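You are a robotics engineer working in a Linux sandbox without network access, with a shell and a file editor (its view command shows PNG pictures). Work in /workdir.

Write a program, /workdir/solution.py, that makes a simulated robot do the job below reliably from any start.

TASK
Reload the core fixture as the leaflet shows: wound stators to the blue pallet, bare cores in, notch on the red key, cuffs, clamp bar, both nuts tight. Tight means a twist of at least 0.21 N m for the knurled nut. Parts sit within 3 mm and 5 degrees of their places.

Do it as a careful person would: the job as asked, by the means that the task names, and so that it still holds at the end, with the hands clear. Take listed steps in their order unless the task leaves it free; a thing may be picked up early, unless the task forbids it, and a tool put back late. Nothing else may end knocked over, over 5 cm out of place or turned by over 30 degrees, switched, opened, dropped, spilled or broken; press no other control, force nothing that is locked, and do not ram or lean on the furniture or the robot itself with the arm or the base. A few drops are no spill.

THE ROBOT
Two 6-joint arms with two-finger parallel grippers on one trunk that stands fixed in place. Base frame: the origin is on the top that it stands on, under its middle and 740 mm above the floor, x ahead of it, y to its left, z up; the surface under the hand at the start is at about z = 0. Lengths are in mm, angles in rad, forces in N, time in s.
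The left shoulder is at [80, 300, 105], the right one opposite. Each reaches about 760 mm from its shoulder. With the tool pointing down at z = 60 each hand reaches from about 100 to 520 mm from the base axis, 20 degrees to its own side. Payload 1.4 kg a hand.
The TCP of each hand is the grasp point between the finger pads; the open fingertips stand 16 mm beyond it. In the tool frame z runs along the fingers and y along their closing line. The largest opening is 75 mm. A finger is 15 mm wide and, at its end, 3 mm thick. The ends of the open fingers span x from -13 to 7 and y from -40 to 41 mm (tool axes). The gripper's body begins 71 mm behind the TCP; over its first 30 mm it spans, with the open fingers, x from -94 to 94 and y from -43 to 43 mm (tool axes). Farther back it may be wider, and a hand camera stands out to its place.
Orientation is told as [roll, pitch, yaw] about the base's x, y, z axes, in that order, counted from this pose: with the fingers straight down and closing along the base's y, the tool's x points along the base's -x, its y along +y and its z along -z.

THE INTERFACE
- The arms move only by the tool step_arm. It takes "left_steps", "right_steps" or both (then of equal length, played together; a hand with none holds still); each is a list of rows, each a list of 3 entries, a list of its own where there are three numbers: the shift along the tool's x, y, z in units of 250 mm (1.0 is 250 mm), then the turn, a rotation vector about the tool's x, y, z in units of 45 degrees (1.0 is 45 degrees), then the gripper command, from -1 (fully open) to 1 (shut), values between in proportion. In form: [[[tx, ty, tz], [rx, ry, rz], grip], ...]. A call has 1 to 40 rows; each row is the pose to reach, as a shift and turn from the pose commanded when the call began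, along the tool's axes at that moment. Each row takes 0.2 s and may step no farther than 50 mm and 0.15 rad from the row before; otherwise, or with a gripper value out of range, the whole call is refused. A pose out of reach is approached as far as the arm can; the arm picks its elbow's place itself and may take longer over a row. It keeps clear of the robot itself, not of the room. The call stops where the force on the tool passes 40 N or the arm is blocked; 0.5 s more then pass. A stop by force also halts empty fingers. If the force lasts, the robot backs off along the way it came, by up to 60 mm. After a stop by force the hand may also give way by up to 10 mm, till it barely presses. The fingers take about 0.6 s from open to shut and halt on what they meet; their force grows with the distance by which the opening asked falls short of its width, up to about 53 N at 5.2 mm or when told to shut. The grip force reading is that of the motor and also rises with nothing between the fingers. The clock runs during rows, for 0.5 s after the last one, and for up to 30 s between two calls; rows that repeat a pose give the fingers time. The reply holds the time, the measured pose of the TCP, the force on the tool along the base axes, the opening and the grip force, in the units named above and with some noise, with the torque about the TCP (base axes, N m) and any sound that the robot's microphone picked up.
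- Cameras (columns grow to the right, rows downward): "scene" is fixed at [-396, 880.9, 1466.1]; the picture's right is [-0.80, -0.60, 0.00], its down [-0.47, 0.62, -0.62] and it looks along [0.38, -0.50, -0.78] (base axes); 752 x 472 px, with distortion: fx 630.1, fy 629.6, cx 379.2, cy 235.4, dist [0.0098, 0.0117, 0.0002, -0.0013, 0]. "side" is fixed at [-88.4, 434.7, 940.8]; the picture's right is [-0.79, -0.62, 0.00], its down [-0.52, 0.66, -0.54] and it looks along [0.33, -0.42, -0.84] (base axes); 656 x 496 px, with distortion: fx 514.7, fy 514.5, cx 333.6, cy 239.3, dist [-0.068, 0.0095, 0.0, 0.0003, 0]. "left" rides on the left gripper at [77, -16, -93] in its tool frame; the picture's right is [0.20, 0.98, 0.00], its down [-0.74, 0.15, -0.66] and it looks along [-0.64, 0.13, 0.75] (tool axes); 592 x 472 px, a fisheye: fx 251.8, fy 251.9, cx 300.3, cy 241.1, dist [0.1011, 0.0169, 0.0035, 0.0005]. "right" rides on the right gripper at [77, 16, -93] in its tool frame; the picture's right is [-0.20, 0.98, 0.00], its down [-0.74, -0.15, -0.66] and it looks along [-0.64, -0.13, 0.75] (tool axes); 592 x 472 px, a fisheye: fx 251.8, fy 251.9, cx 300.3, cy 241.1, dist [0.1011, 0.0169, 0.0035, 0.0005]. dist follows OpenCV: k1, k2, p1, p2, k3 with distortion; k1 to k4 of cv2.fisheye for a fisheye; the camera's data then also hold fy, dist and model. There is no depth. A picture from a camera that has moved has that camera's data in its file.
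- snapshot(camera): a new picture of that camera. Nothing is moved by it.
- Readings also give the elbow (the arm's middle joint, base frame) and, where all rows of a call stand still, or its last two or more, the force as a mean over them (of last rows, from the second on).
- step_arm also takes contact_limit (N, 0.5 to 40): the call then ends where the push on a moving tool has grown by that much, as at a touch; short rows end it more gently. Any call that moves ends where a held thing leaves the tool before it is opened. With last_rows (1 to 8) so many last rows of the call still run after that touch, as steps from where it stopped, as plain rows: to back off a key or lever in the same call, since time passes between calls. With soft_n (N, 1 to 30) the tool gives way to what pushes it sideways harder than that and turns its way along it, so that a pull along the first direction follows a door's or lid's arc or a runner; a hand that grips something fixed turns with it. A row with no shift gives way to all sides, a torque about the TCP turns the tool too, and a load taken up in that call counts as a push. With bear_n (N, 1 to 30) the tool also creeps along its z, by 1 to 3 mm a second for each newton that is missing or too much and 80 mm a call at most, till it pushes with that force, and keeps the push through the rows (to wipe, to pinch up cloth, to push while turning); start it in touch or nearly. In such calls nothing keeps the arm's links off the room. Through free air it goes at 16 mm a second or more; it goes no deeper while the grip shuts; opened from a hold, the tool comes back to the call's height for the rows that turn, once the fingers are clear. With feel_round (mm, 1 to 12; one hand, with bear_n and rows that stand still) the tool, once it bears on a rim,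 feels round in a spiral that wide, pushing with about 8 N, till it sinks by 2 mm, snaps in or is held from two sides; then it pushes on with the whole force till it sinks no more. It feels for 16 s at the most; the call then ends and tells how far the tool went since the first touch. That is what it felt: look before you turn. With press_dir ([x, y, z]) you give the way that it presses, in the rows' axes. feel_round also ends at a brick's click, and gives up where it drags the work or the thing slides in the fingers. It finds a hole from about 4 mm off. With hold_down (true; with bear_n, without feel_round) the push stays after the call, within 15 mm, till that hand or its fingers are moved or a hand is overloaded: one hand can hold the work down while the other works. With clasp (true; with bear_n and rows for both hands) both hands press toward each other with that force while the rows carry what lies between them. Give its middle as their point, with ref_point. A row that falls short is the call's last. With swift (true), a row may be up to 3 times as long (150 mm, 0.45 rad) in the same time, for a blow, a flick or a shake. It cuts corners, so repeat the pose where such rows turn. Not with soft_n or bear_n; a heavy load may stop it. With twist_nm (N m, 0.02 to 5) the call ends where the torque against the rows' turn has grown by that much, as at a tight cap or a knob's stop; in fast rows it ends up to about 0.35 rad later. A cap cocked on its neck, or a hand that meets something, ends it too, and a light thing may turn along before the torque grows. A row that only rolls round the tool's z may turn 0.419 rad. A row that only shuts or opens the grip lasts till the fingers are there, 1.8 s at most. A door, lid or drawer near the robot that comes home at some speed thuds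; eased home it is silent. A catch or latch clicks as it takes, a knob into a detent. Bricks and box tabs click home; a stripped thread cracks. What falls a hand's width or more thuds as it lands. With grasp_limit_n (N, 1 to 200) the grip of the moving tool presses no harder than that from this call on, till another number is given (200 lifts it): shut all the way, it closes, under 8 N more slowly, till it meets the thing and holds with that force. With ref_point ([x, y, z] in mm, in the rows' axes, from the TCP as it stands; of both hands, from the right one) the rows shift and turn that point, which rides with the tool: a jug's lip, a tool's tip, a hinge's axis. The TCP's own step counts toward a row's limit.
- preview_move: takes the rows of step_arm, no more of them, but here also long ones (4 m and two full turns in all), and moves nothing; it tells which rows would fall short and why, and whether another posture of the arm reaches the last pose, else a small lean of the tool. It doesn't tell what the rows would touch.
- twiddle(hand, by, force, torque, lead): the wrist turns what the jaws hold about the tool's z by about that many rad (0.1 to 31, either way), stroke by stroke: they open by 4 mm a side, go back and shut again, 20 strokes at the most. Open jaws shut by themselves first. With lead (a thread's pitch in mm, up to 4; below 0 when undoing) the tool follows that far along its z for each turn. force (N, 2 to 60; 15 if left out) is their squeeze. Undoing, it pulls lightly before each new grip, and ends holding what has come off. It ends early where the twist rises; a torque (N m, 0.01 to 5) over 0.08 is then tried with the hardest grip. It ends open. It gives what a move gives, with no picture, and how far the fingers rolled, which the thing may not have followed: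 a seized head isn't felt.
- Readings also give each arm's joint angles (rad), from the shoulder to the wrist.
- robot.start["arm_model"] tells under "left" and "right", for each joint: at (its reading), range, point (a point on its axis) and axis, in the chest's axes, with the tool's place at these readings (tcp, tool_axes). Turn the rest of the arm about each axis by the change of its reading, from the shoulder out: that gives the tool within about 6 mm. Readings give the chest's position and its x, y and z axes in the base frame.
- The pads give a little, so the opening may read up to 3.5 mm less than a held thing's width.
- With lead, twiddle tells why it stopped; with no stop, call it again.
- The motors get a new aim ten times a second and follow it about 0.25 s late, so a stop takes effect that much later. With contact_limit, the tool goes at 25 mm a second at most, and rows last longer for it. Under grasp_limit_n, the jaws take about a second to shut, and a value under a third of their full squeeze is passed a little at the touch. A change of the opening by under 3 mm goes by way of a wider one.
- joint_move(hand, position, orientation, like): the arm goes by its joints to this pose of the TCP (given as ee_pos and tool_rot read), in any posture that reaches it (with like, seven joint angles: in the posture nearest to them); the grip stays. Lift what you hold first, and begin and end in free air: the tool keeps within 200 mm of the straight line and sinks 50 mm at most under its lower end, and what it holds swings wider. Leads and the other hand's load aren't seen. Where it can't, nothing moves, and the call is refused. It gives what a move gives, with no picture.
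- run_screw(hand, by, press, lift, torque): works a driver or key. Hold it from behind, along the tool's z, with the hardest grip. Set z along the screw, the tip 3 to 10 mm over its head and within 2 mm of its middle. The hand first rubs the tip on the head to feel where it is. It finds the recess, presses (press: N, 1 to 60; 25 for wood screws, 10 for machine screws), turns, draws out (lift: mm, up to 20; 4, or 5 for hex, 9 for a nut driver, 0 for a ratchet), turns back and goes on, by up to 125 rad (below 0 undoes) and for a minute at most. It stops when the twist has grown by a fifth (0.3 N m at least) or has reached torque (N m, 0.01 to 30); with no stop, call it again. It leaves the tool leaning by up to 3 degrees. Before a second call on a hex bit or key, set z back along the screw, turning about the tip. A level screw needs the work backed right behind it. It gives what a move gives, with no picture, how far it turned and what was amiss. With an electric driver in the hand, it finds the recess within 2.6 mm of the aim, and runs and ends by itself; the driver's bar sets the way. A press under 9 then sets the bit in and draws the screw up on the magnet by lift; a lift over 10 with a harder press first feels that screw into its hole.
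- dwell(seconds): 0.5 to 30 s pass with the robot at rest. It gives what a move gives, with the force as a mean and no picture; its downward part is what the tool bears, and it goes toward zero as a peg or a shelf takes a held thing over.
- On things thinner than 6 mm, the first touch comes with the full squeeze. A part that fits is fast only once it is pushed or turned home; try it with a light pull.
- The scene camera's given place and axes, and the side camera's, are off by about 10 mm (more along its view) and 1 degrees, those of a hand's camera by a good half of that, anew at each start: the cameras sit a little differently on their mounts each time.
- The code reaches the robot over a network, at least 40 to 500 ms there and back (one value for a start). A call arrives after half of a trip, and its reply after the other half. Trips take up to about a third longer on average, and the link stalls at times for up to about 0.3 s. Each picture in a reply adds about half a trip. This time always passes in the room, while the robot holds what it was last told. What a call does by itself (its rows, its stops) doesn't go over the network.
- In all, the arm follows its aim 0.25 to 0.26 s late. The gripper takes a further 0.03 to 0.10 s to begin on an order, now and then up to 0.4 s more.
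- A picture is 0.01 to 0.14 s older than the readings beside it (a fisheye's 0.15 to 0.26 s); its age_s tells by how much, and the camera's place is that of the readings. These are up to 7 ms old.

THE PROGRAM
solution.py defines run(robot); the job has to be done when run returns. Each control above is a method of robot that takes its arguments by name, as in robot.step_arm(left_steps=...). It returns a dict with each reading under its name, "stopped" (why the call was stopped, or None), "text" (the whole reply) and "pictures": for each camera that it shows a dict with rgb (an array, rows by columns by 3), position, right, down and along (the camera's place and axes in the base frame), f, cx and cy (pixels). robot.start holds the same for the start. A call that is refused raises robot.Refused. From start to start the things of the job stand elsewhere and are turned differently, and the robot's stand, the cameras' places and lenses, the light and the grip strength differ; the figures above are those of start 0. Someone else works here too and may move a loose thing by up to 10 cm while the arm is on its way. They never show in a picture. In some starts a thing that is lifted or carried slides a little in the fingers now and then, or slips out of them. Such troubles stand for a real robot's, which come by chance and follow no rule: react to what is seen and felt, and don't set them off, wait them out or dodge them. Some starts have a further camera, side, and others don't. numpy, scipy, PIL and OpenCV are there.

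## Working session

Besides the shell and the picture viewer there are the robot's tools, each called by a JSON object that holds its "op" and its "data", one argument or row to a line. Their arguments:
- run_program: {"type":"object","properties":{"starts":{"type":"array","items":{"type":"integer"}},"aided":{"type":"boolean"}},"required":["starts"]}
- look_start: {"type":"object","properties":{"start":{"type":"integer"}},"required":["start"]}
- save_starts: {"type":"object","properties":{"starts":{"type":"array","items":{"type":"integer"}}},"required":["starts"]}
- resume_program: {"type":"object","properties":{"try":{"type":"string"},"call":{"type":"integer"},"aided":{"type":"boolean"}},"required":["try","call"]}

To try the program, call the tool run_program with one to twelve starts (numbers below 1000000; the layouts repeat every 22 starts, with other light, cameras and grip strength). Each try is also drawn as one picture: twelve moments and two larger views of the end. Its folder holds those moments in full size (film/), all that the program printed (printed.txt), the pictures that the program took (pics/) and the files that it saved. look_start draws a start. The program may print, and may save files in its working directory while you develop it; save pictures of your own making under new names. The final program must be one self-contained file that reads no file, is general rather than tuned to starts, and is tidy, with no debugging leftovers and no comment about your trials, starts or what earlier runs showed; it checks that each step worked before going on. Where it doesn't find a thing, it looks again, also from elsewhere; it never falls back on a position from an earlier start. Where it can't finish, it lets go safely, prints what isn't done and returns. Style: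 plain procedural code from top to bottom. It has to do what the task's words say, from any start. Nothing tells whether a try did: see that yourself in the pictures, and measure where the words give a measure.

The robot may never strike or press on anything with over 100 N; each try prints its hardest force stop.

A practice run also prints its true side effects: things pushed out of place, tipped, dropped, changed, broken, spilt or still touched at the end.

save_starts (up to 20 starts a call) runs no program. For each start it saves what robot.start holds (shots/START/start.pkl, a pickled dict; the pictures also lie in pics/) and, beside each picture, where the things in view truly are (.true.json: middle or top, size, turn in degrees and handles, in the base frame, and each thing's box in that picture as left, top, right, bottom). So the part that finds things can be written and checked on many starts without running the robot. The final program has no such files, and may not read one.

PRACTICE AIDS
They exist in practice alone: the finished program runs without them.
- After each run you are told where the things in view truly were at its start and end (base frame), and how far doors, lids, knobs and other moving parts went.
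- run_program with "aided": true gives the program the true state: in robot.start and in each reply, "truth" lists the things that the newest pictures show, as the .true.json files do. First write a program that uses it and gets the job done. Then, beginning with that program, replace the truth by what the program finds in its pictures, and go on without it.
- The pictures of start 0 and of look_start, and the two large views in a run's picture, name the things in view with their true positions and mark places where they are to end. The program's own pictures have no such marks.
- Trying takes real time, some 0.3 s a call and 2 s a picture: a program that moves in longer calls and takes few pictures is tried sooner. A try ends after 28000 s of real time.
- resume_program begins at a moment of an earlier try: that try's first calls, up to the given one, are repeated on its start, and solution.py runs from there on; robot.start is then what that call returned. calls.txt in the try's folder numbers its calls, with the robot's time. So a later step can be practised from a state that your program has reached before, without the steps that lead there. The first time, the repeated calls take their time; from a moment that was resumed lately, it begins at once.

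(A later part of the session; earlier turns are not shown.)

```bash
cd /workdir/w; sed -n 1641,2170p sol.py
```

```text
    if not seat:
        return indirect_plan(part, picks, part["pose"][0], None)
    places = {hand: seat_costs(hand, seat, part) for hand in HANDS}
    best = direct_plan(part, picks, seat, places)
    if part["kind"] == "nut" and tilt_of(part["pose"]) > 0.15:
        best["cost"] += 30
    if best["cost"] > HANDOVER_COST + 8 + cheapest(picks):
        onward = {hand: places[hand].min(0) for hand in HANDS}
        best = min(best, indirect_plan(part, picks, seat_pose(seat)[0], onward), key=lambda plan: plan["cost"])
    return best


def easiest_goal(hand, poses, extra=0):
    """Of many poses for the held part, the one that the hand reaches best, or None."""
    arm = arms[hand]
    costs = tool_costs(hand, compose(poses, invert(arm["hold"])), SHAPES[arm["part"]["kind"]]["opening"], all_solids())
    costs = costs + extra + 2 * norm(to_vector(poses[1] @ compose(tool_pose(hand), arm["hold"])[1].T))
    return (poses[0][costs.argmin()], poses[1][costs.argmin()]) if costs.min() < COST_LIMIT else None


def spare_goal(hand):
    """A pose in which the hand can set down the part that it holds, on a free spot or where it was; or None."""
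    part, pose = arms[hand]["part"], compose(tool_pose(hand), arms[hand]["hold"])
    closing = arms[hand]["hold"][1][1]
    squared = turn(2, np.arctan2(closing[0], closing[1]))
    rots = [turn(2, yaw) @ turn(1, tilt) @ squared
            for yaw in YAWS[::2] for tilt in (0, -0.2, 0.2, -0.4, 0.4, -1.5, 1.5)]
    spots = free_spots(dict(part, pose=pose), pose[0])
    options = [resting(part["kind"], (spot, rot)) for spot in spots for rot in rots]
    poses = [np.array(column) for column in zip(part["pose"], *options)]
    crowded = closeness(carry(poses, hull_points(part["kind"])), all_solids(), 3)
    return easiest_goal(hand, poses, np.r_[10, (crowded + release_cost(tilt_of(poses)))[1:]])


def choose_move(kind):
    """Pairs the loose parts of a kind with the free seats, and gives the pair that is easiest now.

    A part that lies on or among the free seats goes first, before others box it in.
    """
    parts, seats = loose_parts(kind), free_seats(kind)
    costs = np.zeros((len(parts), len(seats)))
    for row, part in enumerate(parts):
        picks = pick_costs(part)
        least = min(cheapest(picks), COST_LIMIT)
        for column, seat in enumerate(seats):
            places = {hand: seat_costs(hand, seat, part) for hand in HANDS}
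            detour = least + HANDOVER_COST + 8 + min(cheapest(places), COST_LIMIT)
            costs[row, column] = min(direct_plan(part, picks, seat, places)["cost"], detour) + 10 * part["misses"]
        costs[row] -= 200 * any(gap_between(part, kind, seat_pose(seat)) < 15 for seat in seats)
    row, column = min(zip(*linear_sum_assignment(costs)), key=lambda pair: costs[pair])
    return parts[row], seats[column]


# ---------------------------------------------------------------- looking for parts

def forget(part):
    world["parts"] = [other for other in world["parts"] if other is not part]


def look_at(robot, target, sight, distance, leeway=1.0):
    """A view of a point from about a direction, or None if no hand gets within the leeway of that."""
    choice = viewpoint(target, unit(sight), distance)
    if not choice or choice[2] > leeway:
        return None
    take_turn(robot, choice[0], choice[1], 75)
    return look(robot, choice[0])


def leads_seen(pose, views):
    """How much more clearly than need be the views show leads on a stator's top; zero if none faces it."""
    return np.mean([lead_marks(pose, view) - 0.15 for view in views if shows_top(pose, view) > 0.55] or [0])


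def top_up(kind, pose, views):
    """A pose with the part's top as z: a stator's is the end with the leads, a core is alike at both ends."""
    ends = sorted([pose, upended(pose)], key=tilt_of)
    if kind == "stator":
        return max(ends, key=lambda end: leads_seen(end, views))
    return ends[0] if kind == "core" else pose


def examine(part, views):
    """Sets a part's pose to what fits several views best, whichever way up that is."""
    kind, solids, before = part["kind"], all_solids(part), part["pose"]
    views = [masked(view, kind, part) for view in views]
    fits = [track_part(kind, before, views, solids, (5, 5, 5, 0.03, 0.06, 0.03), 0)]
    if kind == "bar":
        fits.append(find_bar(views, solids, 0))
    else:
        fits += [search_part(kind, before[0], views, solids, (6, 6, 8), tilts)
                 for tilts in ((0, 0.8), (0.8, 2.3), (2.3, np.pi))]
    pose, part["score"] = likeliest(kind, fits, views, solids)
    if part["score"] > 0.2:
        part["pose"] = headed(kind, top_up(kind, pose, views), views, before)


def inspect(robot, part):
    """Looks at a part from three sides, its ends first, to learn how it lies. False, and forgotten, if it is gone."""
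    views, tried = [], [0 * UP]
    while len(views) < 3 and len(tried) < 5 and (len(views) < 2 or part["score"] > 0.12):
        axis = part["pose"][1][:, 2] * np.copysign(1, part["pose"][1][2, 2])
        around = turn(2, np.arctan2(axis[1], axis[0]) + np.pi * np.array([1, 0.5, 1.5, 0]))[..., 0]
        sights = unit(np.vstack([axis, around]) + 0.8 * UP)
        tried.append(sights[np.argmin((sights @ np.transpose(tried)).max(1) + [-0.3, -0.25, 0, 0, 0])])
        if view := look_at(robot, part["pose"][0], tried[-1], 190, 0.55):
            views.append(view)
            examine(part, views)
    part["inspected"] = True
    if part["score"] < 0.25:
        world["ghosts"].append(part["pose"][0])
        forget(part)
    return part["score"] >= 0.25


def find_new(robot, kind, view):
    """Whether a view shows one more part of a kind that an inspection bears out."""
    return bool(view) and any(inspect(robot, part) for part in discover(kind, [view]))


def search(robot, kind, targets, sight=UP):
    """Looks at one point of the bench after the other till one more part of a kind is found."""
    return any(find_new(robot, kind, look_at(robot, target * [1, 1, 0], sight, 270)) for target in targets)


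def search_bench(robot, kind):
    """Searches the bench from above, then from either side, and at last its two ends."""
    middle, rows = stand_pose("fixture")[0][1], np.array([-380, -130, 130, 380])
    return any(search(robot, kind, np.array([[x, middle + y, 0] for y in along for x in (190, 430)]),
                      np.array([-0.4 * abs(aside), aside, 1]))
               for along, aside in ((rows, 0), (-rows, 0.5), (rows, -0.5), ([550], -0.5), ([-550], 0.5)))


def search_near(robot, part, view=None):
    """Gives a part up as not being where it was thought, and looks for it round there."""
    forget(part)
    if not find_new(robot, part["kind"], view):
        search(robot, part["kind"], part["pose"][0] + [[0, 0, 0], [40, 80, 0], [-40, -80, 0]])


def find_again(part, view):
    """Updates a part's pose from a close view, keeping the way it lies. False if the part isn't there."""
    kind, solids, before = part["kind"], all_solids(part), unsunk(part["kind"], part["pose"])
    spread = (4, 4, 2, 0.015, 0.015, 0.04) if kind == "bar" else (5, 5, 2.5, 0.1, 0.1, 0.1)
    tilts = tilt_of(before) - 0.6, tilt_of(before) + 0.6
    pose, score = track_part(kind, before, [view], solids, spread, 0.6)
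    if kind != "bar":
        pose, score = rested(kind, pose, score, [view], solids, 0.6, tilts)
    if kind != "bar" and score < 0.6:
        other, fit = search_part(kind, before[0], [masked(view, kind, part)], solids, (8, 8, 6), tilts)
        if other and fit - unsupported(kind, other, [view], solids) > score + 0.05:
            pose, score = other, fit
    part["score"] = score
    if score < (0.7 if kind == "bar" and not part["inspected"] else 0.3):
        return part["inspected"] and score > 0.15
    pose = headed(kind, pose if pose[1][:, 2] @ before[1][:, 2] > 0 else upended(pose), [view], before)
    part.update(pose=pose, odd=score < 0.4 or tilt_of(pose) > 0.7 or kind == "stator" and leads_seen(pose, [view]) < 0)
    return True


def check_on(robot, hand, part):
    """Looks at a part from over it. If it isn't there, looks for it elsewhere and gives False."""
    view = look(robot, hand)
    if find_again(part, view):
        return True
    search_near(robot, part, view)
    return False


# ---------------------------------------------------------------- picking

HOVER = 50
GRIP_LEAST = np.array([9, 0.008, 9, 0.008, 0.012, 0.06])


def joints_for(hand, pose, hold):
    return inverse(hand, compose(pose, invert(hold)))


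def held_pose(hand):
    return compose(tool_pose(hand), arms[hand]["hold"])


def approach(robot, part, seat):
    """Brings a hand over a part and looks at it from there. Gives the plan for it, or None."""
    settled = None
    for leeway in (50, 50, 50, 65, 80, 95):
        if not part["inspected"] and (part["odd"] or part["misses"]):
            settled = None
            if not inspect(robot, part):
                search_near(robot, part)
                return None
        plan = plan_part(part, seat, settled)
        if plan["cost"] > COST_LIMIT + 15 * part["misses"]:
            return None
        hand = plan["hand"]
        hover = lifted(hand, joints_for(hand, part["pose"], plan["hold"]), HOVER)
        if hand == settled and abs(hover - true_joints(hand)) @ [350, 350, 300, 100, 70, 50] < leeway:
            return plan
        settled = hand if take_turn(robot, hand, hover, SHAPES[part["kind"]]["opening"]) else None
        if settled and not check_on(robot, hand, part):
            return None
    return None


def let_go(robot, hand, pose):
    """Opens the fingers and lifts them clear of a part, which is then thought to be at a pose."""
    arm, part = arms[hand], arms[hand]["part"]
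    part.update(hand=None, pose=pose, inspected=False)
    arm["part"] = None
    set_opening(robot, hand, SHAPES[part["kind"]]["opening"])
    rise(robot, hand, HOVER)


def pick(robot, plan):
    """Grips a part from the hover and lifts it. False if it isn't in the hand then, or not alone."""
    hand, part, hold = plan["hand"], plan["part"], plan["hold"]
    arm, q = arms[hand], joints_for(hand, part["pose"], hold)
    if not (follow(robot, hand, [lifted(hand, q, HOVER - 8)])
            and follow(robot, hand, [lifted(hand, q, height) for height in (28, 14, 0)], 10)
            and norm(compose(tool_pose(hand), hold)[0] - part["pose"][0]) < 10
            and steer(robot, hand, hold, part["pose"], GRIP_LEAST)):
        arm["blocked"].append(q)
        rise(robot, hand, HOVER)
        return False
    hold = compose(invert(tool_pose(hand)), part["pose"])[0] * [1, 0, 1], hold[1]
    alone = set_opening(robot, hand, 0) < SHAPES[part["kind"]]["width"] + 1.2 + 0.6 * part["misses"]
    part.update(hand=hand, seat=None)
    arm.update(part=part, hold=hold)
    if not alone:
        arm["blocked"].append(q)
    if not (alone and holding(hand) and rise(robot, hand, 40) and holding(hand)):
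        let_go(robot, hand, part["pose"])
        check_on(robot, hand, part)
        return False
    return True


# ---------------------------------------------------------------- placing

NUT_LEAD = 1.25 / (2 * np.pi)
NUT_RUN = 36
TIGHT = 0.33


def measure_hold(robot, hand):
    """Looks at the held part and at what is under it, and updates how the part sits in the hand."""
    arm, view = arms[hand], look(robot, hand)
    kind, inside = arm["part"]["kind"], dict(view, pose=mount_pose(hand), clear=view["lit"])
    before = arm["hold"][0] * [1, 0, 1], arm["hold"][1]
    spread = (1.5, 1, 1.5, 0.02, 0.03, 0.05) if kind == "nut" else (3, 1, 3, 0.02, 0.07, 0.05)
    hold, score = track_part(kind, before, [inside], NO_SOLIDS, spread, 1)
    if score < 0.5:
        wider = track_part(kind, before, [inside], NO_SOLIDS, (7, 1, 7, 0.04, 0.25, 0.12), 1)
        hold, score = wider if wider[1] > score + 0.04 else (hold, score)
    arm["part"]["score"] = score
    if score > 0.25:
        arm["hold"] = hold


def bring(robot, hand, goal, height):
    """Carries the held part to a height over a goal and measures it there. False if it doesn't get there."""
    for _ in range(3):
        before = arms[hand]["hold"]
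        q = joints_for(hand, goal, before)
        if joint_room(hand, q) < 0 or not travel(robot, hand, lifted(hand, q, height)) or not holding(hand):
            return False
        measure_hold(robot, hand)
        if norm(difference(arms[hand]["hold"], before) * [1, 1, 1, 50, 50, 50]) < 8:
            break
    return joint_room(hand, joints_for(hand, goal, arms[hand]["hold"])) > 0


def wobble(robot, hand, goal, bearing):
    """Lowers the held part into its seat, circling and leaning, so that its low edge finds the way in."""
    hold, shape = arms[hand]["hold"], SHAPES[arms[hand]["part"]["kind"]]
    heights = np.r_[np.linspace(5, -5, 32) + shape["entry"], np.linspace(shape["entry"] - 5, shape["depth"], 9)[1:]]
    angles, share = np.arange(40) * np.pi / 4, np.clip(np.linspace(39 / 8, 0, 40), 0, 1)[:, None]
    lean = np.tile(shape["lean"] * np.array([np.sin(bearing), -np.cos(bearing)]), (40, 1))
    steps = share * np.c_[shape["circle"] * np.cos(angles), shape["circle"] * np.sin(angles), 0 * angles,
                          lean, shape["swing"] * np.sin(0.7 * angles)]
    route = joints_for(hand, nudge(goal, steps + heights[:, None] * np.eye(6)[2]), hold)
    return (joint_room(hand, route).min() > -0.05 and follow(robot, hand, [lifted(hand, route[0], 6), route[0]], 8)
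            and follow(robot, hand, list(route)))


def is_seated(part, view):
    """Whether a view shows a part as it is meant to stand. If not, its pose is set to what the view shows."""
    pose, score = track_part(part["kind"], part["pose"], [view], all_solids(part), (2, 2, 3, 0.06, 0.06, 0.02), 1)
    off = difference(pose, part["pose"])
    if score > 0.33 and norm(off[:2]) < 3 and -4 < off[2] < 2 and norm(off[3:5]) < 0.07 and abs(off[5]) < 0.07:
        return True
    find_again(part, view)
    return False


def leads_up(robot, pose, view):
    """Whether a standing stator has its leads on top. Where one view leaves a doubt, two more are taken."""
    views = [view]
    if leads_seen(pose, views) < 0.12:
        views += filter(None, [look_at(robot, pose[0], np.array([-0.3, aside, 1]), 170) for aside in (0.6, -0.6)])
    return leads_seen(pose, views) > 0


def turn_nut(robot, hand, seat, hold, heights, headings, pace=30):
    """Takes a hand through the poses that it has with a nut at these heights over its seat and these headings."""
    poses = seat_pose(seat)[0] + (heights + 0 * headings)[:, None] * UP, turn(2, headings)
    return follow(robot, hand, list(joints_for(hand, poses, hold)), pace)


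def start_nut(robot, hand, seat, headings):
    """Gives the held nut its first turn on the stud. False if it then comes off at a light pull."""
    hold = arms[hand]["hold"]
    if not turn_nut(robot, hand, seat, hold, SHAPES["nut"]["depth"], headings):
        return not holding(hand)
    low = held_pose(hand)[0][2]
    if not turn_nut(robot, hand, seat, hold, 14, headings[-1:], 3):
        return True
    if held_pose(hand)[0][2] > low + 3.5 and holding(hand):
        return False
    turn_nut(robot, hand, seat, hold, 6, headings[-1:], 3)
    return True


def regrip_nut(robot, hand, seat, hold, height, headings):
    """Opens the fingers, goes back to the start of the stroke and shuts them. False if no nut is in them then."""
    set_opening(robot, hand, SHAPES["nut"]["opening"])
    now = np.cos(headings - heading_of(compose(tool_pose(hand), hold))).argmax()
    if arms[hand]["adrift"] or not turn_nut(robot, hand, seat, hold, height, headings[now::-1]):
        rise(robot, hand, HOVER)
        q = joints_for(hand, (seat_pose(seat)[0], turn(2, headings[0])), hold)
        if not travel(robot, hand, lifted(hand, q, HOVER)):
            return False
        look(robot, hand)
        turn_nut(robot, hand, seat, hold, height + np.array([28, 14, 0]), headings[[0, 0, 0]], 10)
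    set_opening(robot, hand, 0)
    return holding(hand)


def tighten(robot, hand, seat, hold):
    """Runs a started nut down, in short pieces near its seat, till the wrist's twist tells twice that it is tight."""
    headings = stroke_for(hand, seat, hold)
    span, idle, strained, misses = headings[0] - headings[-1], [], 0, 0
    turned = span
    while turned < 1.6 * NUT_RUN and misses < 4:
        heights = np.maximum(NUT_RUN - turned + headings - headings[0], 0) * NUT_LEAD
        if not regrip_nut(robot, hand, seat, hold, heights[0], headings):
            misses += 2
            arms[hand]["adrift"] = True
            continue
        careful = turned + span > NUT_RUN - 2 or misses or strained
        for piece in np.array_split(np.arange(1, len(headings)), len(headings) // 3 if careful else 1):
            reply = turn_nut(robot, hand, seat, hold, heights[piece], headings[piece])
            if not reply:
                misses += 1
                break
            twist = reply[hand + "_wrist_torque"][2]
            strained = strained + 1 if twist > TIGHT + min(np.median(idle or [1]), 0.15) else 0
            if strained == 2:
                return True
            idle.append(twist)
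        turned += span
    return False


def insert(robot, plan):
    """Tries to get the held part down into its seat, or a nut onto its thread. Gives the seated pose, or None."""
    hand, seat, kind = plan["hand"], plan["seat"], plan["part"]["kind"]
    spin = compose(invert(seat_pose(seat)), plan["goal"])
    for attempt in range(4):
        if kind == "nut":
            headings = stroke_for(hand, seat, arms[hand]["hold"])
            spin = np.zeros(3), turn(2, headings[0] - heading_of(seat_pose(seat)))
        if bring(robot, hand, compose(seat_pose(seat), spin), SHAPES[kind]["entry"] + 24):
            goal = compose(seat_pose(seat), spin)
            if kind == "nut" and arms[hand]["hold"][1][2, 2] > -0.985:
                break
            if (wobble(robot, hand, goal, heading_of(seat_pose(seat)) + (0, 1.6, -1.6, 0)[attempt])
                    and held_pose(hand)[0][2] < goal[0][2] + SHAPES[kind]["home"]
                    and (kind != "nut" or start_nut(robot, hand, seat, headings))):
                return goal
            rise(robot, hand, SHAPES[kind]["entry"] + 15)
            arms[hand]["adrift"] = True
        elif holding(hand):
            rots = turn(2, YAWS[::36 // SHAPES[kind]["alike"]])
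            goal = easiest_goal(hand, compose(seat_pose(seat), (np.zeros((len(rots), 3)), rots)))
            if not goal:
                break
            spin = compose(invert(seat_pose(seat)), goal)
        if not holding(hand):
            break
    return None


def set_down(robot, hand, goal):
    """Stands the held part on the bench, at the goal or else on another free spot."""
    arm, part = arms[hand], arms[hand]["part"]
    for _ in range(3):
        goal = goal or spare_goal(hand)
        if goal and bring(robot, hand, goal, 30) or not holding(hand):
            break
        goal = None
    if not holding(hand):
        return False
    goal = goal or resting(part["kind"], (held_pose(hand)[0] * [1, 1, 0], held_pose(hand)[1]))
    q = joints_for(hand, (goal[0] - 3 * UP, goal[1]), arm["hold"])
    follow(robot, hand, [lifted(hand, q, 12), q], 6)
    upright = np.r_[goal[0][:2], SHAPES[part["kind"]]["rest"]], turn(2, heading_of(goal))
    part["lays"] += tilt_of(goal) > 1
    let_go(robot, hand, upright if tilt_of(goal) < 0.5 else goal)
    check_on(robot, hand, part)
    return True


def deliver(robot, plan):
    """Takes the held part to its seat and checks it there, or else sets it down. True if it went as planned."""
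    hand, part, seat = plan["hand"], plan["part"], plan["seat"]
    if seat and (goal := insert(robot, plan)):
        tight = part["kind"] == "nut" and tighten(robot, hand, seat, plan["hold"])
        let_go(robot, hand, goal)
        view = look(robot, hand)
        part["pose"] = seat_pose(seat)[0], goal[1]
        seated = is_seated(part, view) and (part["kind"] != "stator" or leads_up(robot, part["pose"], view))
        if part["kind"] != "nut":
            part["seat"] = seat if seated else None
        elif tight or part["score"] > 0.3 and norm((part["pose"][0] - goal[0])[:2]) < 4:
            part.update(seat=seat, faulty=not (tight and seated))
        return bool(part["seat"])
    if holding(hand) and set_down(robot, hand, None if seat else plan["goal"]):
        return not seat
    let_go(robot, hand, held_pose(hand))
    search_near(robot, part)
    return False


# ---------------------------------------------------------------- the job

def move_part(robot, part, seat):
    plan = approach(robot, part, seat)
    return bool(plan) and pick(robot, plan) and deliver(robot, plan)


def make_room(robot, part, seat):
    """Moves aside what crowds a part or its seat the most: a loose part, or a seated one of its own kind."""
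    kind = part["kind"]
    others = [(gap_between(other, kind, pose), other) for other in loose_parts() if other is not part
              for pose in (part["pose"], seat_pose(seat)) if other["kind"] != "bar"]
    if kind != "nut":
        others += [(gap_between(part, kind, other["pose"]) + 12, other) for other in parts_of(kind) if other["seat"]]
    gap, other = min(others, key=lambda item: item[0], default=(99, None))
    return gap < 25 and move_part(robot, other, None)


def clear_ahead(robot, kind):
    """Moves aside the other parts that would be boxed in once the seats of a kind are filled."""
    filled = np.vstack([solids_of(kind, seat_pose(seat)) for seat in free_seats(kind)])
    for part in loose_parts():
        if part["kind"] != kind and cheapest(pick_costs(part, None, filled)) > max(20, cheapest(pick_costs(part)) + 5):
            move_part(robot, part, None)


def fill_seats(robot, kind):
    """Puts all parts of a kind in their seats, as far as it can. True if no move went wrong on the way."""
    smooth = True
    unblock()
    clear_ahead(robot, kind)
    for _ in range(2 * WANTED[kind] + 24):
        if len(parts_of(kind)) < WANTED[kind]:
            search_bench(robot, kind)
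        if not loose_parts(kind):
            break
        part, seat = choose_move(kind)
        if plan_part(part, seat)["cost"] > CROWDED and make_room(robot, part, seat) or move_part(robot, part, seat):
            continue
        smooth = False
        if any(other is part for other in world["parts"]):
            part.update(misses=part["misses"] + 1, inspected=False)
            for arm in arms.values():
                arm["adrift"] = True
            if part["misses"] == 2:
                make_room(robot, part, seat)
            if part["misses"] == 4:
                unblock()
                world["ghosts"].append(part["pose"][0])
                search_near(robot, part)
    return smooth


def recheck(robot):
    """Looks again at the seated parts that nothing covers. One that has been knocked counts as loose again."""
    for part in world["parts"]:
        kind, pose = part["kind"], part["pose"]
        higher = [other for other in world["parts"] if other["pose"][0][2] > pose[0][2] + 5]
        if part["seat"] and kind != "nut" and all(gap_between(other, kind, pose) > 4 for other in higher):
            views = (look_at(robot, pose[0], np.array([-0.4, aside, 1]), 160) for aside in (0.3, -0.3))
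            if not any(view and is_seated(part, view) for view in views):
                part["seat"] = None


STEPS = {"stator": "wound stators onto the pallet", "core": "bare cores into the fixture",
         "cuff": "cuffs onto the cores", "bar": "clamp bar onto the studs", "nut": "both nuts tight"}


def open_steps():
    return [kind for kind in STEPS if free_seats(kind) or any(part["faulty"] for part in parts_of(kind))]


def run(robot):
    """Maps the bench, then does the steps in their order, each only once the ones before it are complete."""
    prepare_shapes()
    reset_arms(robot)
    if not any(map_bench(survey(robot, shift)) for shift in (0, -0.15, -0.3)):
        print("Nothing is done: the fixture or the pallet was not found.")
        return
    for _ in range(2 * len(STEPS)):
        kind = open_steps()[0]
        smooth = fill_seats(robot, kind)
        if kind in open_steps():
            break
        if not smooth:
            recheck(robot)
        if not open_steps():
            break
    for hand in HANDS:
        park(robot, hand)
    left = "; ".join(STEPS[kind] for kind in open_steps())
    print(f"Not done: {left}." if left else "The fixture is reloaded.")
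```

```bash
cd /workdir/w; cp sol.py final_038.py; cp sol.py ../solution.py; grep -n "truth\|open(\|pickle\|import " ../solution.py
```

```text
7:import cv2
8:import numpy as np
9:from scipy.ndimage import gaussian_filter1d, median_filter
10:from scipy.optimize import linear_sum_assignment
11:from scipy.spatial.transform import Rotation
```

{"op": "run_program", "data": {
  "starts": [420,421,422,423,424,425,426,427,428,429,430,431]
}}

```text
start 420: the program ran to its end; ended at 1077 s after 406 calls; force stops 0; side effects: none; picture: runs/038_start420/film.png
truly, at the start (base frame, mm): small wound stator middle [356.0, -210.0, 25.0], turned 99.0 degrees; small bare core middle [161.0, -123.0, 13.0], turned -179.0 degrees; nylon cuff middle [374.0, 79.0, 9.0], turned 82.0 degrees; small wound stator middle [245.0, -38.0, 43.0], turned -90.0 degrees; small bare core middle [283.0, 159.0, 17.0], turned 56.0 degrees; nylon cuff middle [348.0, -75.0, 9.0], turned 56.0 degrees; small wound stator middle [178.0, 147.0, 32.0], turned 12.0 degrees; small bare core middle [441.0, 176.0, 13.0], turned -103.0 degrees; nylon cuff middle [573.0, -303.0, 9.0], turned -119.0 degrees; small wound stator middle [337.0, -2.0, 28.0], turned -169.0 degrees; small bare core middle [155.0, 354.0, 13.0], turned 120.0 degrees; nylon cuff middle [334.0, -156.0, 9.0], turned -91.0 degrees; clamp bar middle [427.0, -74.0, 16.0], turned -90.0 degrees; knurled nut middle [124.0, -205.0, 9.0], turned 74.0 degrees; knurled nut middle [459.0, -449.0, 9.0], turned 103.0 degrees; mandrel nut middle [390.0, 445.0, 12.0], turned -90.0 degrees
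truly, at the end (base frame, mm): small wound stator middle [241.0, -316.0, 35.0], turned 124.0 degrees; small bare core middle [245.0, -206.0, 43.0], turned -90.0 degrees; nylon cuff middle [245.0, 46.0, 57.0], turned 41.0 degrees; small wound stator middle [319.0, -394.0, 35.0], turned -114.0 degrees; small bare core middle [245.0, 46.0, 43.0], turned -90.0 degrees; nylon cuff middle [245.0, -38.0, 57.0], turned 50.0 degrees; small wound stator middle [319.0, -316.0, 35.0], turned 55.0 degrees; small bare core middle [245.0, -122.0, 43.0], turned -90.0 degrees; nylon cuff middle [245.0, -122.0, 57.0], turned 78.0 degrees; small wound stator middle [241.0, -394.0, 35.0], turned -39.0 degrees; small bare core middle [245.0, -38.0, 43.0], turned -90.0 degrees; nylon cuff middle [245.0, -206.0, 57.0], turned 92.0 degrees; clamp bar middle [245.0, -79.0, 82.0], turned -90.0 degrees; knurled nut middle [245.0, -164.0, 83.0], turned -163.0 degrees; knurled nut middle [245.0, 4.0, 83.0], turned -45.0 degrees; blue pole middle [239.0, 473.0, 25.0], turned 180.0 degrees
The fixture is reloaded.

start 421: the program ran to its end; ended at 1158 s after 476 calls; force stops 0; side effects: fx nut on the floor; picture: runs/038_start421/film.png
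truly, at the start (base frame, mm): small wound stator middle [297.0, 266.0, 29.0], turned -144.0 degrees; small bare core middle [429.0, 185.0, 13.0], turned 101.0 degrees; nylon cuff middle [325.0, 55.0, 9.0], turned -85.0 degrees; small wound stator middle [412.0, -292.0, 31.0], turned 82.0 degrees; small bare core middle [405.0, 280.0, 13.0], turned -5.0 degrees; nylon cuff middle [320.0, -103.0, 9.0], turned -107.0 degrees; small wound stator middle [325.0, 50.0, 42.0], turned -57.0 degrees; small bare core middle [168.0, 1.0, 13.0], turned -139.0 degrees; nylon cuff middle [177.0, -266.0, 9.0], turned -145.0 degrees; small wound stator middle [438.0, -417.0, 25.0], turned 167.0 degrees; small bare core middle [51.0, 118.0, 13.0], turned 55.0 degrees; nylon cuff middle [454.0, -309.0, 13.0], turned 37.0 degrees; clamp bar middle [448.0, -68.0, 16.0], turned -86.0 degrees; knurled nut middle [352.0, -24.0, 9.0], turned 128.0 degrees; knurled nut middle [362.0, -170.0, 9.0], turned 176.0 degrees; grey core tray middle [289.0, 210.0, 7.0], turned -90.0 degrees
truly, at the end (base frame, mm): small wound stator middle [319.0, -394.0, 35.0], turned -170.0 degrees; small bare core middle [245.0, 46.0, 43.0], turned -91.0 degrees; nylon cuff middle [245.0, 46.0, 57.0], turned -179.0 degrees; small wound stator middle [319.0, -317.0, 35.0], turned 66.0 degrees; small bare core middle [245.0, -38.0, 43.0], turned -90.0 degrees; nylon cuff middle [245.0, -122.0, 58.0], turned -17.0 degrees; small wound stator middle [241.0, -316.0, 35.0], turned 96.0 degrees; small bare core middle [245.0, -122.0, 43.0], turned -90.0 degrees; nylon cuff middle [245.0, -205.0, 58.0], turned 156.0 degrees; small wound stator middle [241.0, -394.0, 35.0], turned 156.0 degrees; small bare core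 middle [245.0, -206.0, 43.0], turned -91.0 degrees; nylon cuff middle [245.0, -39.0, 57.0], turned 143.0 degrees; clamp bar middle [244.0, -81.0, 82.0], turned -90.0 degrees; knurled nut middle [245.0, 4.0, 83.0], turned 125.0 degrees; knurled nut middle [-230.0, -264.0, -731.0], turned 65.0 degrees; blue pole middle [239.0, 473.0, 25.0], turned 180.0 degrees
Not done: both nuts tight.

start 422: the program ran to its end; ended at 1069 s after 411 calls; force stops 0; side effects: none; picture: runs/038_start422/film.png
truly, at the start (base frame, mm): small wound stator middle [101.0, -12.0, 25.0], turned -119.0 degrees; small bare core middle [347.0, 29.0, 13.0], turned 104.0 degrees; nylon cuff middle [444.0, 185.0, 9.0], turned 102.0 degrees; small wound stator middle [306.0, -93.0, 31.0], turned -174.0 degrees; small bare core middle [267.0, 170.0, 17.0], turned 178.0 degrees; nylon cuff middle [348.0, -44.0, 9.0], turned 17.0 degrees; small wound stator middle [403.0, -312.0, 25.0], turned -153.0 degrees; small bare core middle [69.0, 145.0, 13.0], turned 84.0 degrees; nylon cuff middle [128.0, -62.0, 9.0], turned 78.0 degrees; small wound stator middle [503.0, -352.0, 25.0], turned 65.0 degrees; small bare core middle [207.0, 339.0, 13.0], turned -15.0 degrees; nylon cuff middle [322.0, -186.0, 9.0], turned -108.0 degrees; clamp bar middle [446.0, -93.0, 16.0], turned -89.0 degrees; knurled nut middle [138.0, -219.0, 9.0], turned 120.0 degrees; knurled nut middle [379.0, -445.0, 9.0], turned 161.0 degrees; mandrel nut middle [390.0, 445.0, 12.0], turned -90.0 degrees
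truly, at the end (base frame, mm): small wound stator middle [318.0, -316.0, 35.0], turned -117.0 degrees; small bare core middle [245.0, -206.0, 43.0], turned -90.0 degrees; nylon cuff middle [245.0, 46.0, 57.0], turned -54.0 degrees; small wound stator middle [240.0, -394.0, 35.0], turned 81.0 degrees; small bare core middle [245.0, -122.0, 43.0], turned -90.0 degrees; nylon cuff middle [245.0, -38.0, 57.0], turned 155.0 degrees; small wound stator middle [319.0, -394.0, 35.0], turned -137.0 degrees; small bare core middle [245.0, 46.0, 43.0], turned -90.0 degrees; nylon cuff middle [245.0, -122.0, 57.0], turned 142.0 degrees; small wound stator middle [241.0, -316.0, 35.0], turned 51.0 degrees; small bare core middle [245.0, -38.0, 43.0], turned -90.0 degrees; nylon cuff middle [245.0, -206.0, 57.0], turned 169.0 degrees; clamp bar middle [245.0, -80.0, 82.0], turned -90.0 degrees; knurled nut middle [245.0, 4.0, 83.0], turned -98.0 degrees; knurled nut middle [245.0, -164.0, 83.0], turned -9.0 degrees; blue pole middle [239.0, 473.0, 25.0], turned 180.0 degrees
The fixture is reloaded.

start 423: the program ran to its end; ended at 1355 s after 529 calls; force stops 0; side effects: none; picture: runs/038_start423/film.png
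truly, at the start (base frame, mm): small wound stator middle [163.0, 426.0, 25.0], turned -95.0 degrees; small bare core middle [133.0, 184.0, 13.0], turned 175.0 degrees; nylon cuff middle [358.0, 98.0, 9.0], turned -91.0 degrees; small wound stator middle [319.0, 319.0, 29.0], turned -116.0 degrees; small bare core middle [425.0, 434.0, 13.0], turned 160.0 degrees; nylon cuff middle [74.0, -77.0, 9.0], turned -8.0 degrees; small wound stator middle [435.0, -196.0, 25.0], turned 118.0 degrees; small bare core middle [280.0, 466.0, 13.0], turned 161.0 degrees; nylon cuff middle [316.0, -29.0, 9.0], turned 124.0 degrees; small wound stator middle [315.0, 65.0, 34.0], turned 15.0 degrees; small bare core middle [437.0, 266.0, 13.0], turned -69.0 degrees; nylon cuff middle [343.0, -115.0, 9.0], turned -96.0 degrees; clamp bar middle [438.0, 26.0, 16.0], turned -86.0 degrees; knurled nut middle [371.0, -286.0, 9.0], turned -71.0 degrees; knurled nut middle [524.0, -251.0, 9.0], turned -98.0 degrees; grey core tray middle [288.0, 300.0, 7.0], turned -90.0 degrees
truly, at the end (base frame, mm): small wound stator middle [319.0, -216.0, 35.0], turned -116.0 degrees; small bare core middle [245.0, -106.0, 43.0], turned -90.0 degrees; nylon cuff middle [245.0, 62.0, 57.0], turned 165.0 degrees; small wound stator middle [241.0, -217.0, 35.0], turned -10.0 degrees; small bare core middle [245.0, 146.0, 43.0], turned -90.0 degrees; nylon cuff middle [245.0, 146.0, 57.0], turned -89.0 degrees; small wound stator middle [241.0, -294.0, 35.0], turned -20.0 degrees; small bare core middle [245.0, 62.0, 43.0], turned -89.0 degrees; nylon cuff middle [245.0, -22.0, 57.0], turned -147.0 degrees; small wound stator middle [319.0, -294.0, 35.0], turned 33.0 degrees; small bare core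 middle [245.0, -22.0, 43.0], turned -90.0 degrees; nylon cuff middle [245.0, -106.0, 57.0], turned -32.0 degrees; clamp bar middle [245.0, 19.0, 82.0], turned -90.0 degrees; knurled nut middle [245.0, 104.0, 83.0], turned 176.0 degrees; knurled nut middle [245.0, -64.0, 83.0], turned 121.0 degrees; blue pole middle [239.0, 573.0, 25.0], turned 180.0 degrees
The fixture is reloaded.

start 424: the program ran to its end; ended at 1093 s after 416 calls; force stops 0; side effects: none; picture: runs/038_start424/film.png
truly, at the start (base frame, mm): small wound stator middle [166.0, -3.0, 25.0], turned -146.0 degrees; small bare core middle [421.0, 315.0, 13.0], turned 172.0 degrees; nylon cuff middle [346.0, 97.0, 9.0], turned -148.0 degrees; small wound stator middle [297.0, -26.0, 38.0], turned -82.0 degrees; small bare core middle [405.0, 210.0, 13.0], turned -15.0 degrees; nylon cuff middle [316.0, 4.0, 11.0], turned -93.0 degrees; small wound stator middle [310.0, -117.0, 30.0], turned 101.0 degrees; small bare core middle [82.0, 90.0, 13.0], turned -4.0 degrees; nylon cuff middle [349.0, -183.0, 9.0], turned -28.0 degrees; small wound stator middle [420.0, -295.0, 25.0], turned -42.0 degrees; small bare core middle [250.0, 388.0, 13.0], turned -114.0 degrees; nylon cuff middle [258.0, -445.0, 9.0], turned 124.0 degrees; clamp bar middle [467.0, -36.0, 16.0], turned -85.0 degrees; knurled nut middle [609.0, -236.0, 9.0], turned -113.0 degrees; knurled nut middle [143.0, -118.0, 9.0], turned -62.0 degrees; grey core tray middle [233.0, 272.0, 7.0], turned -89.0 degrees
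truly, at the end (base frame, mm): small wound stator middle [319.0, -344.0, 35.0], turned -174.0 degrees; small bare core middle [245.0, -72.0, 43.0], turned -90.0 degrees; nylon cuff middle [245.0, 96.0, 57.0], turned 157.0 degrees; small wound stator middle [241.0, -344.0, 35.0], turned -60.0 degrees; small bare core middle [245.0, 96.0, 43.0], turned -90.0 degrees; nylon cuff middle [244.0, 12.0, 57.0], turned 167.0 degrees; small wound stator middle [241.0, -266.0, 35.0], turned 155.0 degrees; small bare core middle [245.0, -156.0, 43.0], turned -90.0 degrees; nylon cuff middle [245.0, -156.0, 57.0], turned -18.0 degrees; small wound stator middle [319.0, -266.0, 35.0], turned -7.0 degrees; small bare core middle [245.0, 12.0, 43.0], turned -90.0 degrees; nylon cuff middle [245.0, -72.0, 57.0], turned -104.0 degrees; clamp bar middle [245.0, -29.0, 82.0], turned -90.0 degrees; knurled nut middle [245.0, -114.0, 83.0], turned 45.0 degrees; knurled nut middle [245.0, 54.0, 83.0], turned 117.0 degrees; blue pole middle [239.0, 523.0, 25.0], turned 180.0 degrees
The fixture is reloaded.

start 425: the program ran to its end; ended at 1426 s after 505 calls; force stops 0; side effects: none; picture: runs/038_start425/film.png
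truly, at the start (base frame, mm): small wound stator middle [274.0, 203.0, 25.0], turned 151.0 degrees; small bare core middle [92.0, -88.0, 13.0], turned -178.0 degrees; nylon cuff middle [334.0, -75.0, 9.0], turned -55.0 degrees; small wound stator middle [324.0, -206.0, 25.0], turned 15.0 degrees; small bare core middle [425.0, 50.0, 13.0], turned 97.0 degrees; nylon cuff middle [471.0, 164.0, 9.0], turned 112.0 degrees; small wound stator middle [444.0, -577.0, 28.0], turned -40.0 degrees; small bare core middle [229.0, 99.0, 17.0], turned 25.0 degrees; nylon cuff middle [350.0, -161.0, 13.0], turned -68.0 degrees; small wound stator middle [395.0, -112.0, 28.0], turned -140.0 degrees; small bare core middle [132.0, 131.0, 13.0], turned 155.0 degrees; nylon cuff middle [172.0, -370.0, 9.0], turned 69.0 degrees; clamp bar middle [456.0, -173.0, 16.0], turned -96.0 degrees; knurled nut middle [330.0, -325.0, 9.0], turned -86.0 degrees; knurled nut middle [434.0, -502.0, 9.0], turned -167.0 degrees; mandrel nut middle [390.0, 345.0, 12.0], turned -90.0 degrees
truly, at the end (base frame, mm): small wound stator middle [241.0, -416.0, 35.0], turned 154.0 degrees; small bare core middle [245.0, -138.0, 43.0], turned -90.0 degrees; nylon cuff middle [245.0, -138.0, 58.0], turned -98.0 degrees; small wound stator middle [319.0, -416.0, 35.0], turned -66.0 degrees; small bare core middle [245.0, -54.0, 43.0], turned -91.0 degrees; nylon cuff middle [245.0, -54.0, 57.0], turned 65.0 degrees; small wound stator middle [241.0, -494.0, 35.0], turned 70.0 degrees; small bare core middle [245.0, -306.0, 43.0], turned -91.0 degrees; nylon cuff middle [245.0, -306.0, 57.0], turned 153.0 degrees; small wound stator middle [319.0, -494.0, 35.0], turned 107.0 degrees; small bare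 core middle [245.0, -222.0, 43.0], turned -90.0 degrees; nylon cuff middle [245.0, -222.0, 57.0], turned -128.0 degrees; clamp bar middle [245.0, -180.0, 82.0], turned -90.0 degrees; knurled nut middle [245.0, -264.0, 83.0], turned 70.0 degrees; knurled nut middle [245.0, -96.0, 83.0], turned -60.0 degrees; red pole middle [239.0, 497.0, 25.0], turned 180.0 degrees
The fixture is reloaded.

start 426: the program ran to its end; ended at 1420 s after 538 calls; force stops 0; side effects: none; picture: runs/038_start426/film.png
truly, at the start (base frame, mm): small wound stator middle [160.0, 197.0, 25.0], turned -109.0 degrees; small bare core middle [435.0, 249.0, 13.0], turned 84.0 degrees; nylon cuff middle [335.0, 227.0, 9.0], turned -83.0 degrees; small wound stator middle [245.0, 162.0, 43.0], turned -90.0 degrees; small bare core middle [291.0, 344.0, 17.0], turned -121.0 degrees; nylon cuff middle [171.0, -13.0, 9.0], turned 110.0 degrees; small wound stator middle [323.0, 163.0, 34.0], turned 51.0 degrees; small bare core middle [189.0, 326.0, 13.0], turned -84.0 degrees; nylon cuff middle [377.0, 45.0, 9.0], turned -107.0 degrees; small wound stator middle [315.0, -44.0, 42.0], turned -28.0 degrees; small bare core middle [145.0, 459.0, 13.0], turned 47.0 degrees; nylon cuff middle [320.0, -44.0, 9.0], turned -79.0 degrees; clamp bar middle [475.0, 2.0, 16.0], turned -83.0 degrees; knurled nut middle [358.0, 155.0, 12.0], turned -82.0 degrees; knurled nut middle [432.0, -210.0, 9.0], turned -74.0 degrees; grey core tray middle [305.0, 396.0, 7.0], turned -87.0 degrees
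truly, at the end (base frame, mm): small wound stator middle [318.0, -116.0, 35.0], turned -152.0 degrees; small bare core middle [245.0, 246.0, 43.0], turned -90.0 degrees; nylon cuff middle [245.0, 162.0, 57.0], turned -173.0 degrees; small wound stator middle [241.0, -116.0, 35.0], turned 85.0 degrees; small bare core middle [245.0, -6.0, 43.0], turned -91.0 degrees; nylon cuff middle [245.0, 245.0, 57.0], turned 24.0 degrees; small wound stator middle [319.0, -194.0, 35.0], turned 48.0 degrees; small bare core middle [245.0, 162.0, 43.0], turned -90.0 degrees; nylon cuff middle [245.0, 78.0, 57.0], turned -140.0 degrees; small wound stator middle [241.0, -194.0, 35.0], turned -48.0 degrees; small bare core middle [245.0, 78.0, 43.0], turned -90.0 degrees; nylon cuff middle [245.0, -6.0, 57.0], turned -116.0 degrees; clamp bar middle [245.0, 121.0, 82.0], turned -90.0 degrees; knurled nut middle [245.0, 204.0, 83.0], turned -47.0 degrees; knurled nut middle [245.0, 36.0, 83.0], turned 46.0 degrees; grey core tray middle [305.0, 396.0, 7.0], turned -87.0 degrees
The fixture is reloaded.

start 427: the program ran to its end; ended at 1323 s after 469 calls; force stops 0; side effects: none; picture: runs/038_start427/film.png
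truly, at the start (base frame, mm): small wound stator middle [130.0, -4.0, 30.0], turned 105.0 degrees; small bare core middle [89.0, 468.0, 13.0], turned 142.0 degrees; nylon cuff middle [434.0, 374.0, 9.0], turned 140.0 degrees; small wound stator middle [298.0, -13.0, 25.0], turned 153.0 degrees; small bare core middle [454.0, 281.0, 13.0], turned -179.0 degrees; nylon cuff middle [284.0, 136.0, 9.0], turned 110.0 degrees; small wound stator middle [299.0, 292.0, 34.0], turned 135.0 degrees; small bare core middle [21.0, 127.0, 13.0], turned 107.0 degrees; nylon cuff middle [406.0, -266.0, 9.0], turned -43.0 degrees; small wound stator middle [378.0, -151.0, 25.0], turned -115.0 degrees; small bare core middle [180.0, 300.0, 17.0], turned 143.0 degrees; nylon cuff middle [107.0, 82.0, 9.0], turned -117.0 degrees; clamp bar middle [380.0, 70.0, 16.0], turned -90.0 degrees; knurled nut middle [132.0, -61.0, 9.0], turned 139.0 degrees; knurled nut middle [284.0, -90.0, 9.0], turned -44.0 degrees; grey core tray middle [236.0, 350.0, 7.0], turned -90.0 degrees
truly, at the end (base frame, mm): small wound stator middle [269.0, -244.0, 35.0], turned 0.0 degrees; small bare core middle [195.0, 112.0, 43.0], turned -90.0 degrees; nylon cuff middle [195.0, 197.0, 57.0], turned 94.0 degrees; small wound stator middle [191.0, -244.0, 35.0], turned 82.0 degrees; small bare core middle [195.0, 28.0, 43.0], turned -90.0 degrees; nylon cuff middle [195.0, 112.0, 57.0], turned 57.0 degrees; small wound stator middle [191.0, -166.0, 35.0], turned -92.0 degrees; small bare core middle [195.0, -56.0, 43.0], turned -89.0 degrees; nylon cuff middle [195.0, -56.0, 57.0], turned 114.0 degrees; small wound stator middle [269.0, -165.0, 35.0], turned 153.0 degrees; small bare core middle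 [195.0, 196.0, 43.0], turned -91.0 degrees; nylon cuff middle [195.0, 28.0, 57.0], turned -161.0 degrees; clamp bar middle [195.0, 69.0, 82.0], turned -90.0 degrees; knurled nut middle [195.0, 154.0, 83.0], turned 30.0 degrees; knurled nut middle [195.0, -14.0, 83.0], turned 70.0 degrees; blue pole middle [257.0, 623.0, 25.0], turned 180.0 degrees
The fixture is reloaded.

start 428: the program ran to its end; ended at 1132 s after 432 calls; force stops 0; side effects: none; picture: runs/038_start428/film.png
truly, at the start (base frame, mm): small wound stator middle [310.0, -80.0, 30.0], turned 100.0 degrees; small bare core middle [131.0, 188.0, 13.0], turned 119.0 degrees; nylon cuff middle [342.0, -173.0, 9.0], turned -78.0 degrees; small wound stator middle [147.0, 81.0, 25.0], turned 136.0 degrees; small bare core middle [245.0, 43.0, 17.0], turned -61.0 degrees; nylon cuff middle [465.0, 111.0, 9.0], turned -138.0 degrees; small wound stator middle [336.0, -280.0, 31.0], turned -12.0 degrees; small bare core middle [97.0, -101.0, 13.0], turned -63.0 degrees; nylon cuff middle [354.0, -324.0, 12.0], turned -64.0 degrees; small wound stator middle [379.0, -464.0, 29.0], turned 17.0 degrees; small bare core middle [144.0, -9.0, 13.0], turned -156.0 degrees; nylon cuff middle [164.0, -219.0, 9.0], turned -78.0 degrees; clamp bar middle [446.0, -193.0, 16.0], turned -88.0 degrees; knurled nut middle [424.0, -428.0, 9.0], turned -105.0 degrees; knurled nut middle [315.0, -240.0, 9.0], turned 8.0 degrees; mandrel nut middle [390.0, 345.0, 12.0], turned -90.0 degrees
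truly, at the end (base frame, mm): small wound stator middle [241.0, -493.0, 35.0], turned 55.0 degrees; small bare core middle [245.0, -222.0, 43.0], turned -90.0 degrees; nylon cuff middle [245.0, -138.0, 57.0], turned -7.0 degrees; small wound stator middle [319.0, -494.0, 35.0], turned -54.0 degrees; small bare core middle [245.0, -54.0, 43.0], turned -89.0 degrees; nylon cuff middle [245.0, -54.0, 57.0], turned -125.0 degrees; small wound stator middle [241.0, -415.0, 35.0], turned 152.0 degrees; small bare core middle [245.0, -306.0, 43.0], turned -91.0 degrees; nylon cuff middle [245.0, -306.0, 57.0], turned -86.0 degrees; small wound stator middle [319.0, -416.0, 35.0], turned -118.0 degrees; small bare core middle [245.0, -138.0, 43.0], turned -90.0 degrees; nylon cuff middle [245.0, -222.0, 57.0], turned 25.0 degrees; clamp bar middle [245.0, -179.0, 82.0], turned -90.0 degrees; knurled nut middle [245.0, -96.0, 83.0], turned 122.0 degrees; knurled nut middle [245.0, -264.0, 83.0], turned 110.0 degrees; red pole middle [239.0, 497.0, 25.0], turned 180.0 degrees
The fixture is reloaded.

start 429: the program ran to its end; ended at 1371 s after 494 calls; force stops 0; side effects: none; picture: runs/038_start429/film.png
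truly, at the start (base frame, mm): small wound stator middle [188.0, 514.0, 25.0], turned -3.0 degrees; small bare core middle [354.0, 472.0, 17.0], turned 113.0 degrees; nylon cuff middle [333.0, 232.0, 9.0], turned 34.0 degrees; small wound stator middle [339.0, 164.0, 25.0], turned -135.0 degrees; small bare core middle [433.0, 307.0, 13.0], turned 67.0 degrees; nylon cuff middle [154.0, 285.0, 9.0], turned 72.0 degrees; small wound stator middle [378.0, -10.0, 25.0], turned 10.0 degrees; small bare core middle [136.0, 186.0, 13.0], turned 161.0 degrees; nylon cuff middle [173.0, 90.0, 9.0], turned -144.0 degrees; small wound stator middle [156.0, -27.0, 25.0], turned 112.0 degrees; small bare core middle [256.0, 432.0, 17.0], turned 67.0 degrees; nylon cuff middle [349.0, -57.0, 9.0], turned -143.0 degrees; clamp bar middle [469.0, 72.0, 16.0], turned -93.0 degrees; knurled nut middle [427.0, -249.0, 9.0], turned -20.0 degrees; knurled nut middle [573.0, -110.0, 9.0], turned -111.0 degrees; grey core tray middle [312.0, 449.0, 7.0], turned -91.0 degrees
truly, at the end (base frame, mm): small wound stator middle [241.0, -116.0, 35.0], turned 42.0 degrees; small bare core middle [245.0, 162.0, 43.0], turned -91.0 degrees; nylon cuff middle [245.0, 162.0, 57.0], turned -55.0 degrees; small wound stator middle [319.0, -116.0, 35.0], turned -34.0 degrees; small bare core middle [245.0, 78.0, 43.0], turned -90.0 degrees; nylon cuff middle [245.0, 246.0, 57.0], turned 121.0 degrees; small wound stator middle [319.0, -195.0, 35.0], turned -12.0 degrees; small bare core middle [245.0, 246.0, 43.0], turned -90.0 degrees; nylon cuff middle [245.0, 78.0, 57.0], turned -66.0 degrees; small wound stator middle [241.0, -194.0, 35.0], turned -28.0 degrees; small bare core middle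 [245.0, -6.0, 43.0], turned -89.0 degrees; nylon cuff middle [245.0, -6.0, 57.0], turned -123.0 degrees; clamp bar middle [245.0, 121.0, 82.0], turned -90.0 degrees; knurled nut middle [245.0, 204.0, 83.0], turned 67.0 degrees; knurled nut middle [245.0, 36.0, 83.0], turned 25.0 degrees; grey core tray middle [312.0, 449.0, 7.0], turned -91.0 degrees
The fixture is reloaded.

start 430: the program ran to its end; ended at 1018 s after 388 calls; force stops 0; side effects: none; picture: runs/038_start430/film.png
truly, at the start (base frame, mm): small wound stator middle [247.0, 123.0, 36.0], turned -16.0 degrees; small bare core middle [130.0, 6.0, 13.0], turned -54.0 degrees; nylon cuff middle [332.0, 56.0, 9.0], turned -90.0 degrees; small wound stator middle [305.0, 1.0, 31.0], turned 98.0 degrees; small bare core middle [322.0, 204.0, 17.0], turned -170.0 degrees; nylon cuff middle [135.0, -141.0, 9.0], turned -109.0 degrees; small wound stator middle [403.0, -304.0, 25.0], turned -161.0 degrees; small bare core middle [474.0, 152.0, 13.0], turned 11.0 degrees; nylon cuff middle [320.0, -85.0, 9.0], turned 105.0 degrees; small wound stator middle [308.0, -172.0, 30.0], turned 94.0 degrees; small bare core middle [58.0, 107.0, 13.0], turned -17.0 degrees; nylon cuff middle [446.0, -367.0, 9.0], turned 147.0 degrees; clamp bar middle [426.0, -73.0, 16.0], turned -98.0 degrees; knurled nut middle [185.0, -212.0, 9.0], turned -165.0 degrees; knurled nut middle [314.0, -243.0, 9.0], turned -89.0 degrees; grey core tray middle [298.0, 198.0, 7.0], turned -88.0 degrees
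truly, at the end (base frame, mm): small wound stator middle [319.0, -394.0, 35.0], turned -43.0 degrees; small bare core middle [245.0, 46.0, 43.0], turned -90.0 degrees; nylon cuff middle [245.0, 46.0, 57.0], turned -132.0 degrees; small wound stator middle [241.0, -316.0, 35.0], turned -3.0 degrees; small bare core middle [245.0, -122.0, 43.0], turned -90.0 degrees; nylon cuff middle [245.0, -206.0, 57.0], turned 45.0 degrees; small wound stator middle [319.0, -316.0, 35.0], turned -86.0 degrees; small bare core middle [245.0, -38.0, 43.0], turned -90.0 degrees; nylon cuff middle [245.0, -122.0, 57.0], turned -169.0 degrees; small wound stator middle [241.0, -394.0, 35.0], turned -41.0 degrees; small bare core middle [245.0, -206.0, 43.0], turned -90.0 degrees; nylon cuff middle [245.0, -38.0, 57.0], turned -127.0 degrees; clamp bar middle [245.0, -79.0, 82.0], turned -90.0 degrees; knurled nut middle [245.0, 4.0, 83.0], turned 4.0 degrees; knurled nut middle [245.0, -164.0, 83.0], turned 57.0 degrees; blue pole middle [239.0, 473.0, 25.0], turned 180.0 degrees
The fixture is reloaded.

start 431: the program ran to its end; ended at 1047 s after 403 calls; force stops 0; side effects: none; picture: runs/038_start431/film.png
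truly, at the start (base frame, mm): small wound stator middle [148.0, 4.0, 25.0], turned 25.0 degrees; small bare core middle [106.0, 173.0, 13.0], turned -103.0 degrees; nylon cuff middle [356.0, 52.0, 9.0], turned -97.0 degrees; small wound stator middle [314.0, -38.0, 31.0], turned -66.0 degrees; small bare core middle [160.0, 294.0, 13.0], turned 87.0 degrees; nylon cuff middle [361.0, -41.0, 13.0], turned -101.0 degrees; small wound stator middle [397.0, -336.0, 25.0], turned 138.0 degrees; small bare core middle [429.0, 195.0, 17.0], turned 37.0 degrees; nylon cuff middle [351.0, -135.0, 9.0], turned 127.0 degrees; small wound stator middle [311.0, -215.0, 30.0], turned -99.0 degrees; small bare core middle [335.0, 242.0, 17.0], turned -105.0 degrees; nylon cuff middle [115.0, -142.0, 9.0], turned -146.0 degrees; clamp bar middle [452.0, -100.0, 16.0], turned -82.0 degrees; knurled nut middle [481.0, -331.0, 9.0], turned 38.0 degrees; knurled nut middle [443.0, -439.0, 9.0], turned 87.0 degrees; grey core tray middle [375.0, 194.0, 7.0], turned -95.0 degrees
truly, at the end (base frame, mm): small wound stator middle [240.0, -394.0, 35.0], turned -41.0 degrees; small bare core middle [245.0, -206.0, 43.0], turned -90.0 degrees; nylon cuff middle [245.0, 46.0, 57.0], turned -180.0 degrees; small wound stator middle [319.0, -393.0, 35.0], turned -175.0 degrees; small bare core middle [245.0, -38.0, 43.0], turned -90.0 degrees; nylon cuff middle [245.0, -38.0, 57.0], turned -4.0 degrees; small wound stator middle [319.0, -316.0, 35.0], turned 175.0 degrees; small bare core middle [245.0, -122.0, 43.0], turned -90.0 degrees; nylon cuff middle [245.0, -122.0, 57.0], turned 104.0 degrees; small wound stator middle [241.0, -315.0, 35.0], turned 143.0 degrees; small bare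 core middle [245.0, 46.0, 43.0], turned -90.0 degrees; nylon cuff middle [245.0, -206.0, 57.0], turned 13.0 degrees; clamp bar middle [245.0, -80.0, 82.0], turned -90.0 degrees; knurled nut middle [245.0, -164.0, 83.0], turned -56.0 degrees; knurled nut middle [245.0, 4.0, 83.0], turned -132.0 degrees; blue pole middle [239.0, 473.0, 25.0], turned 180.0 degrees
The fixture is reloaded.
```

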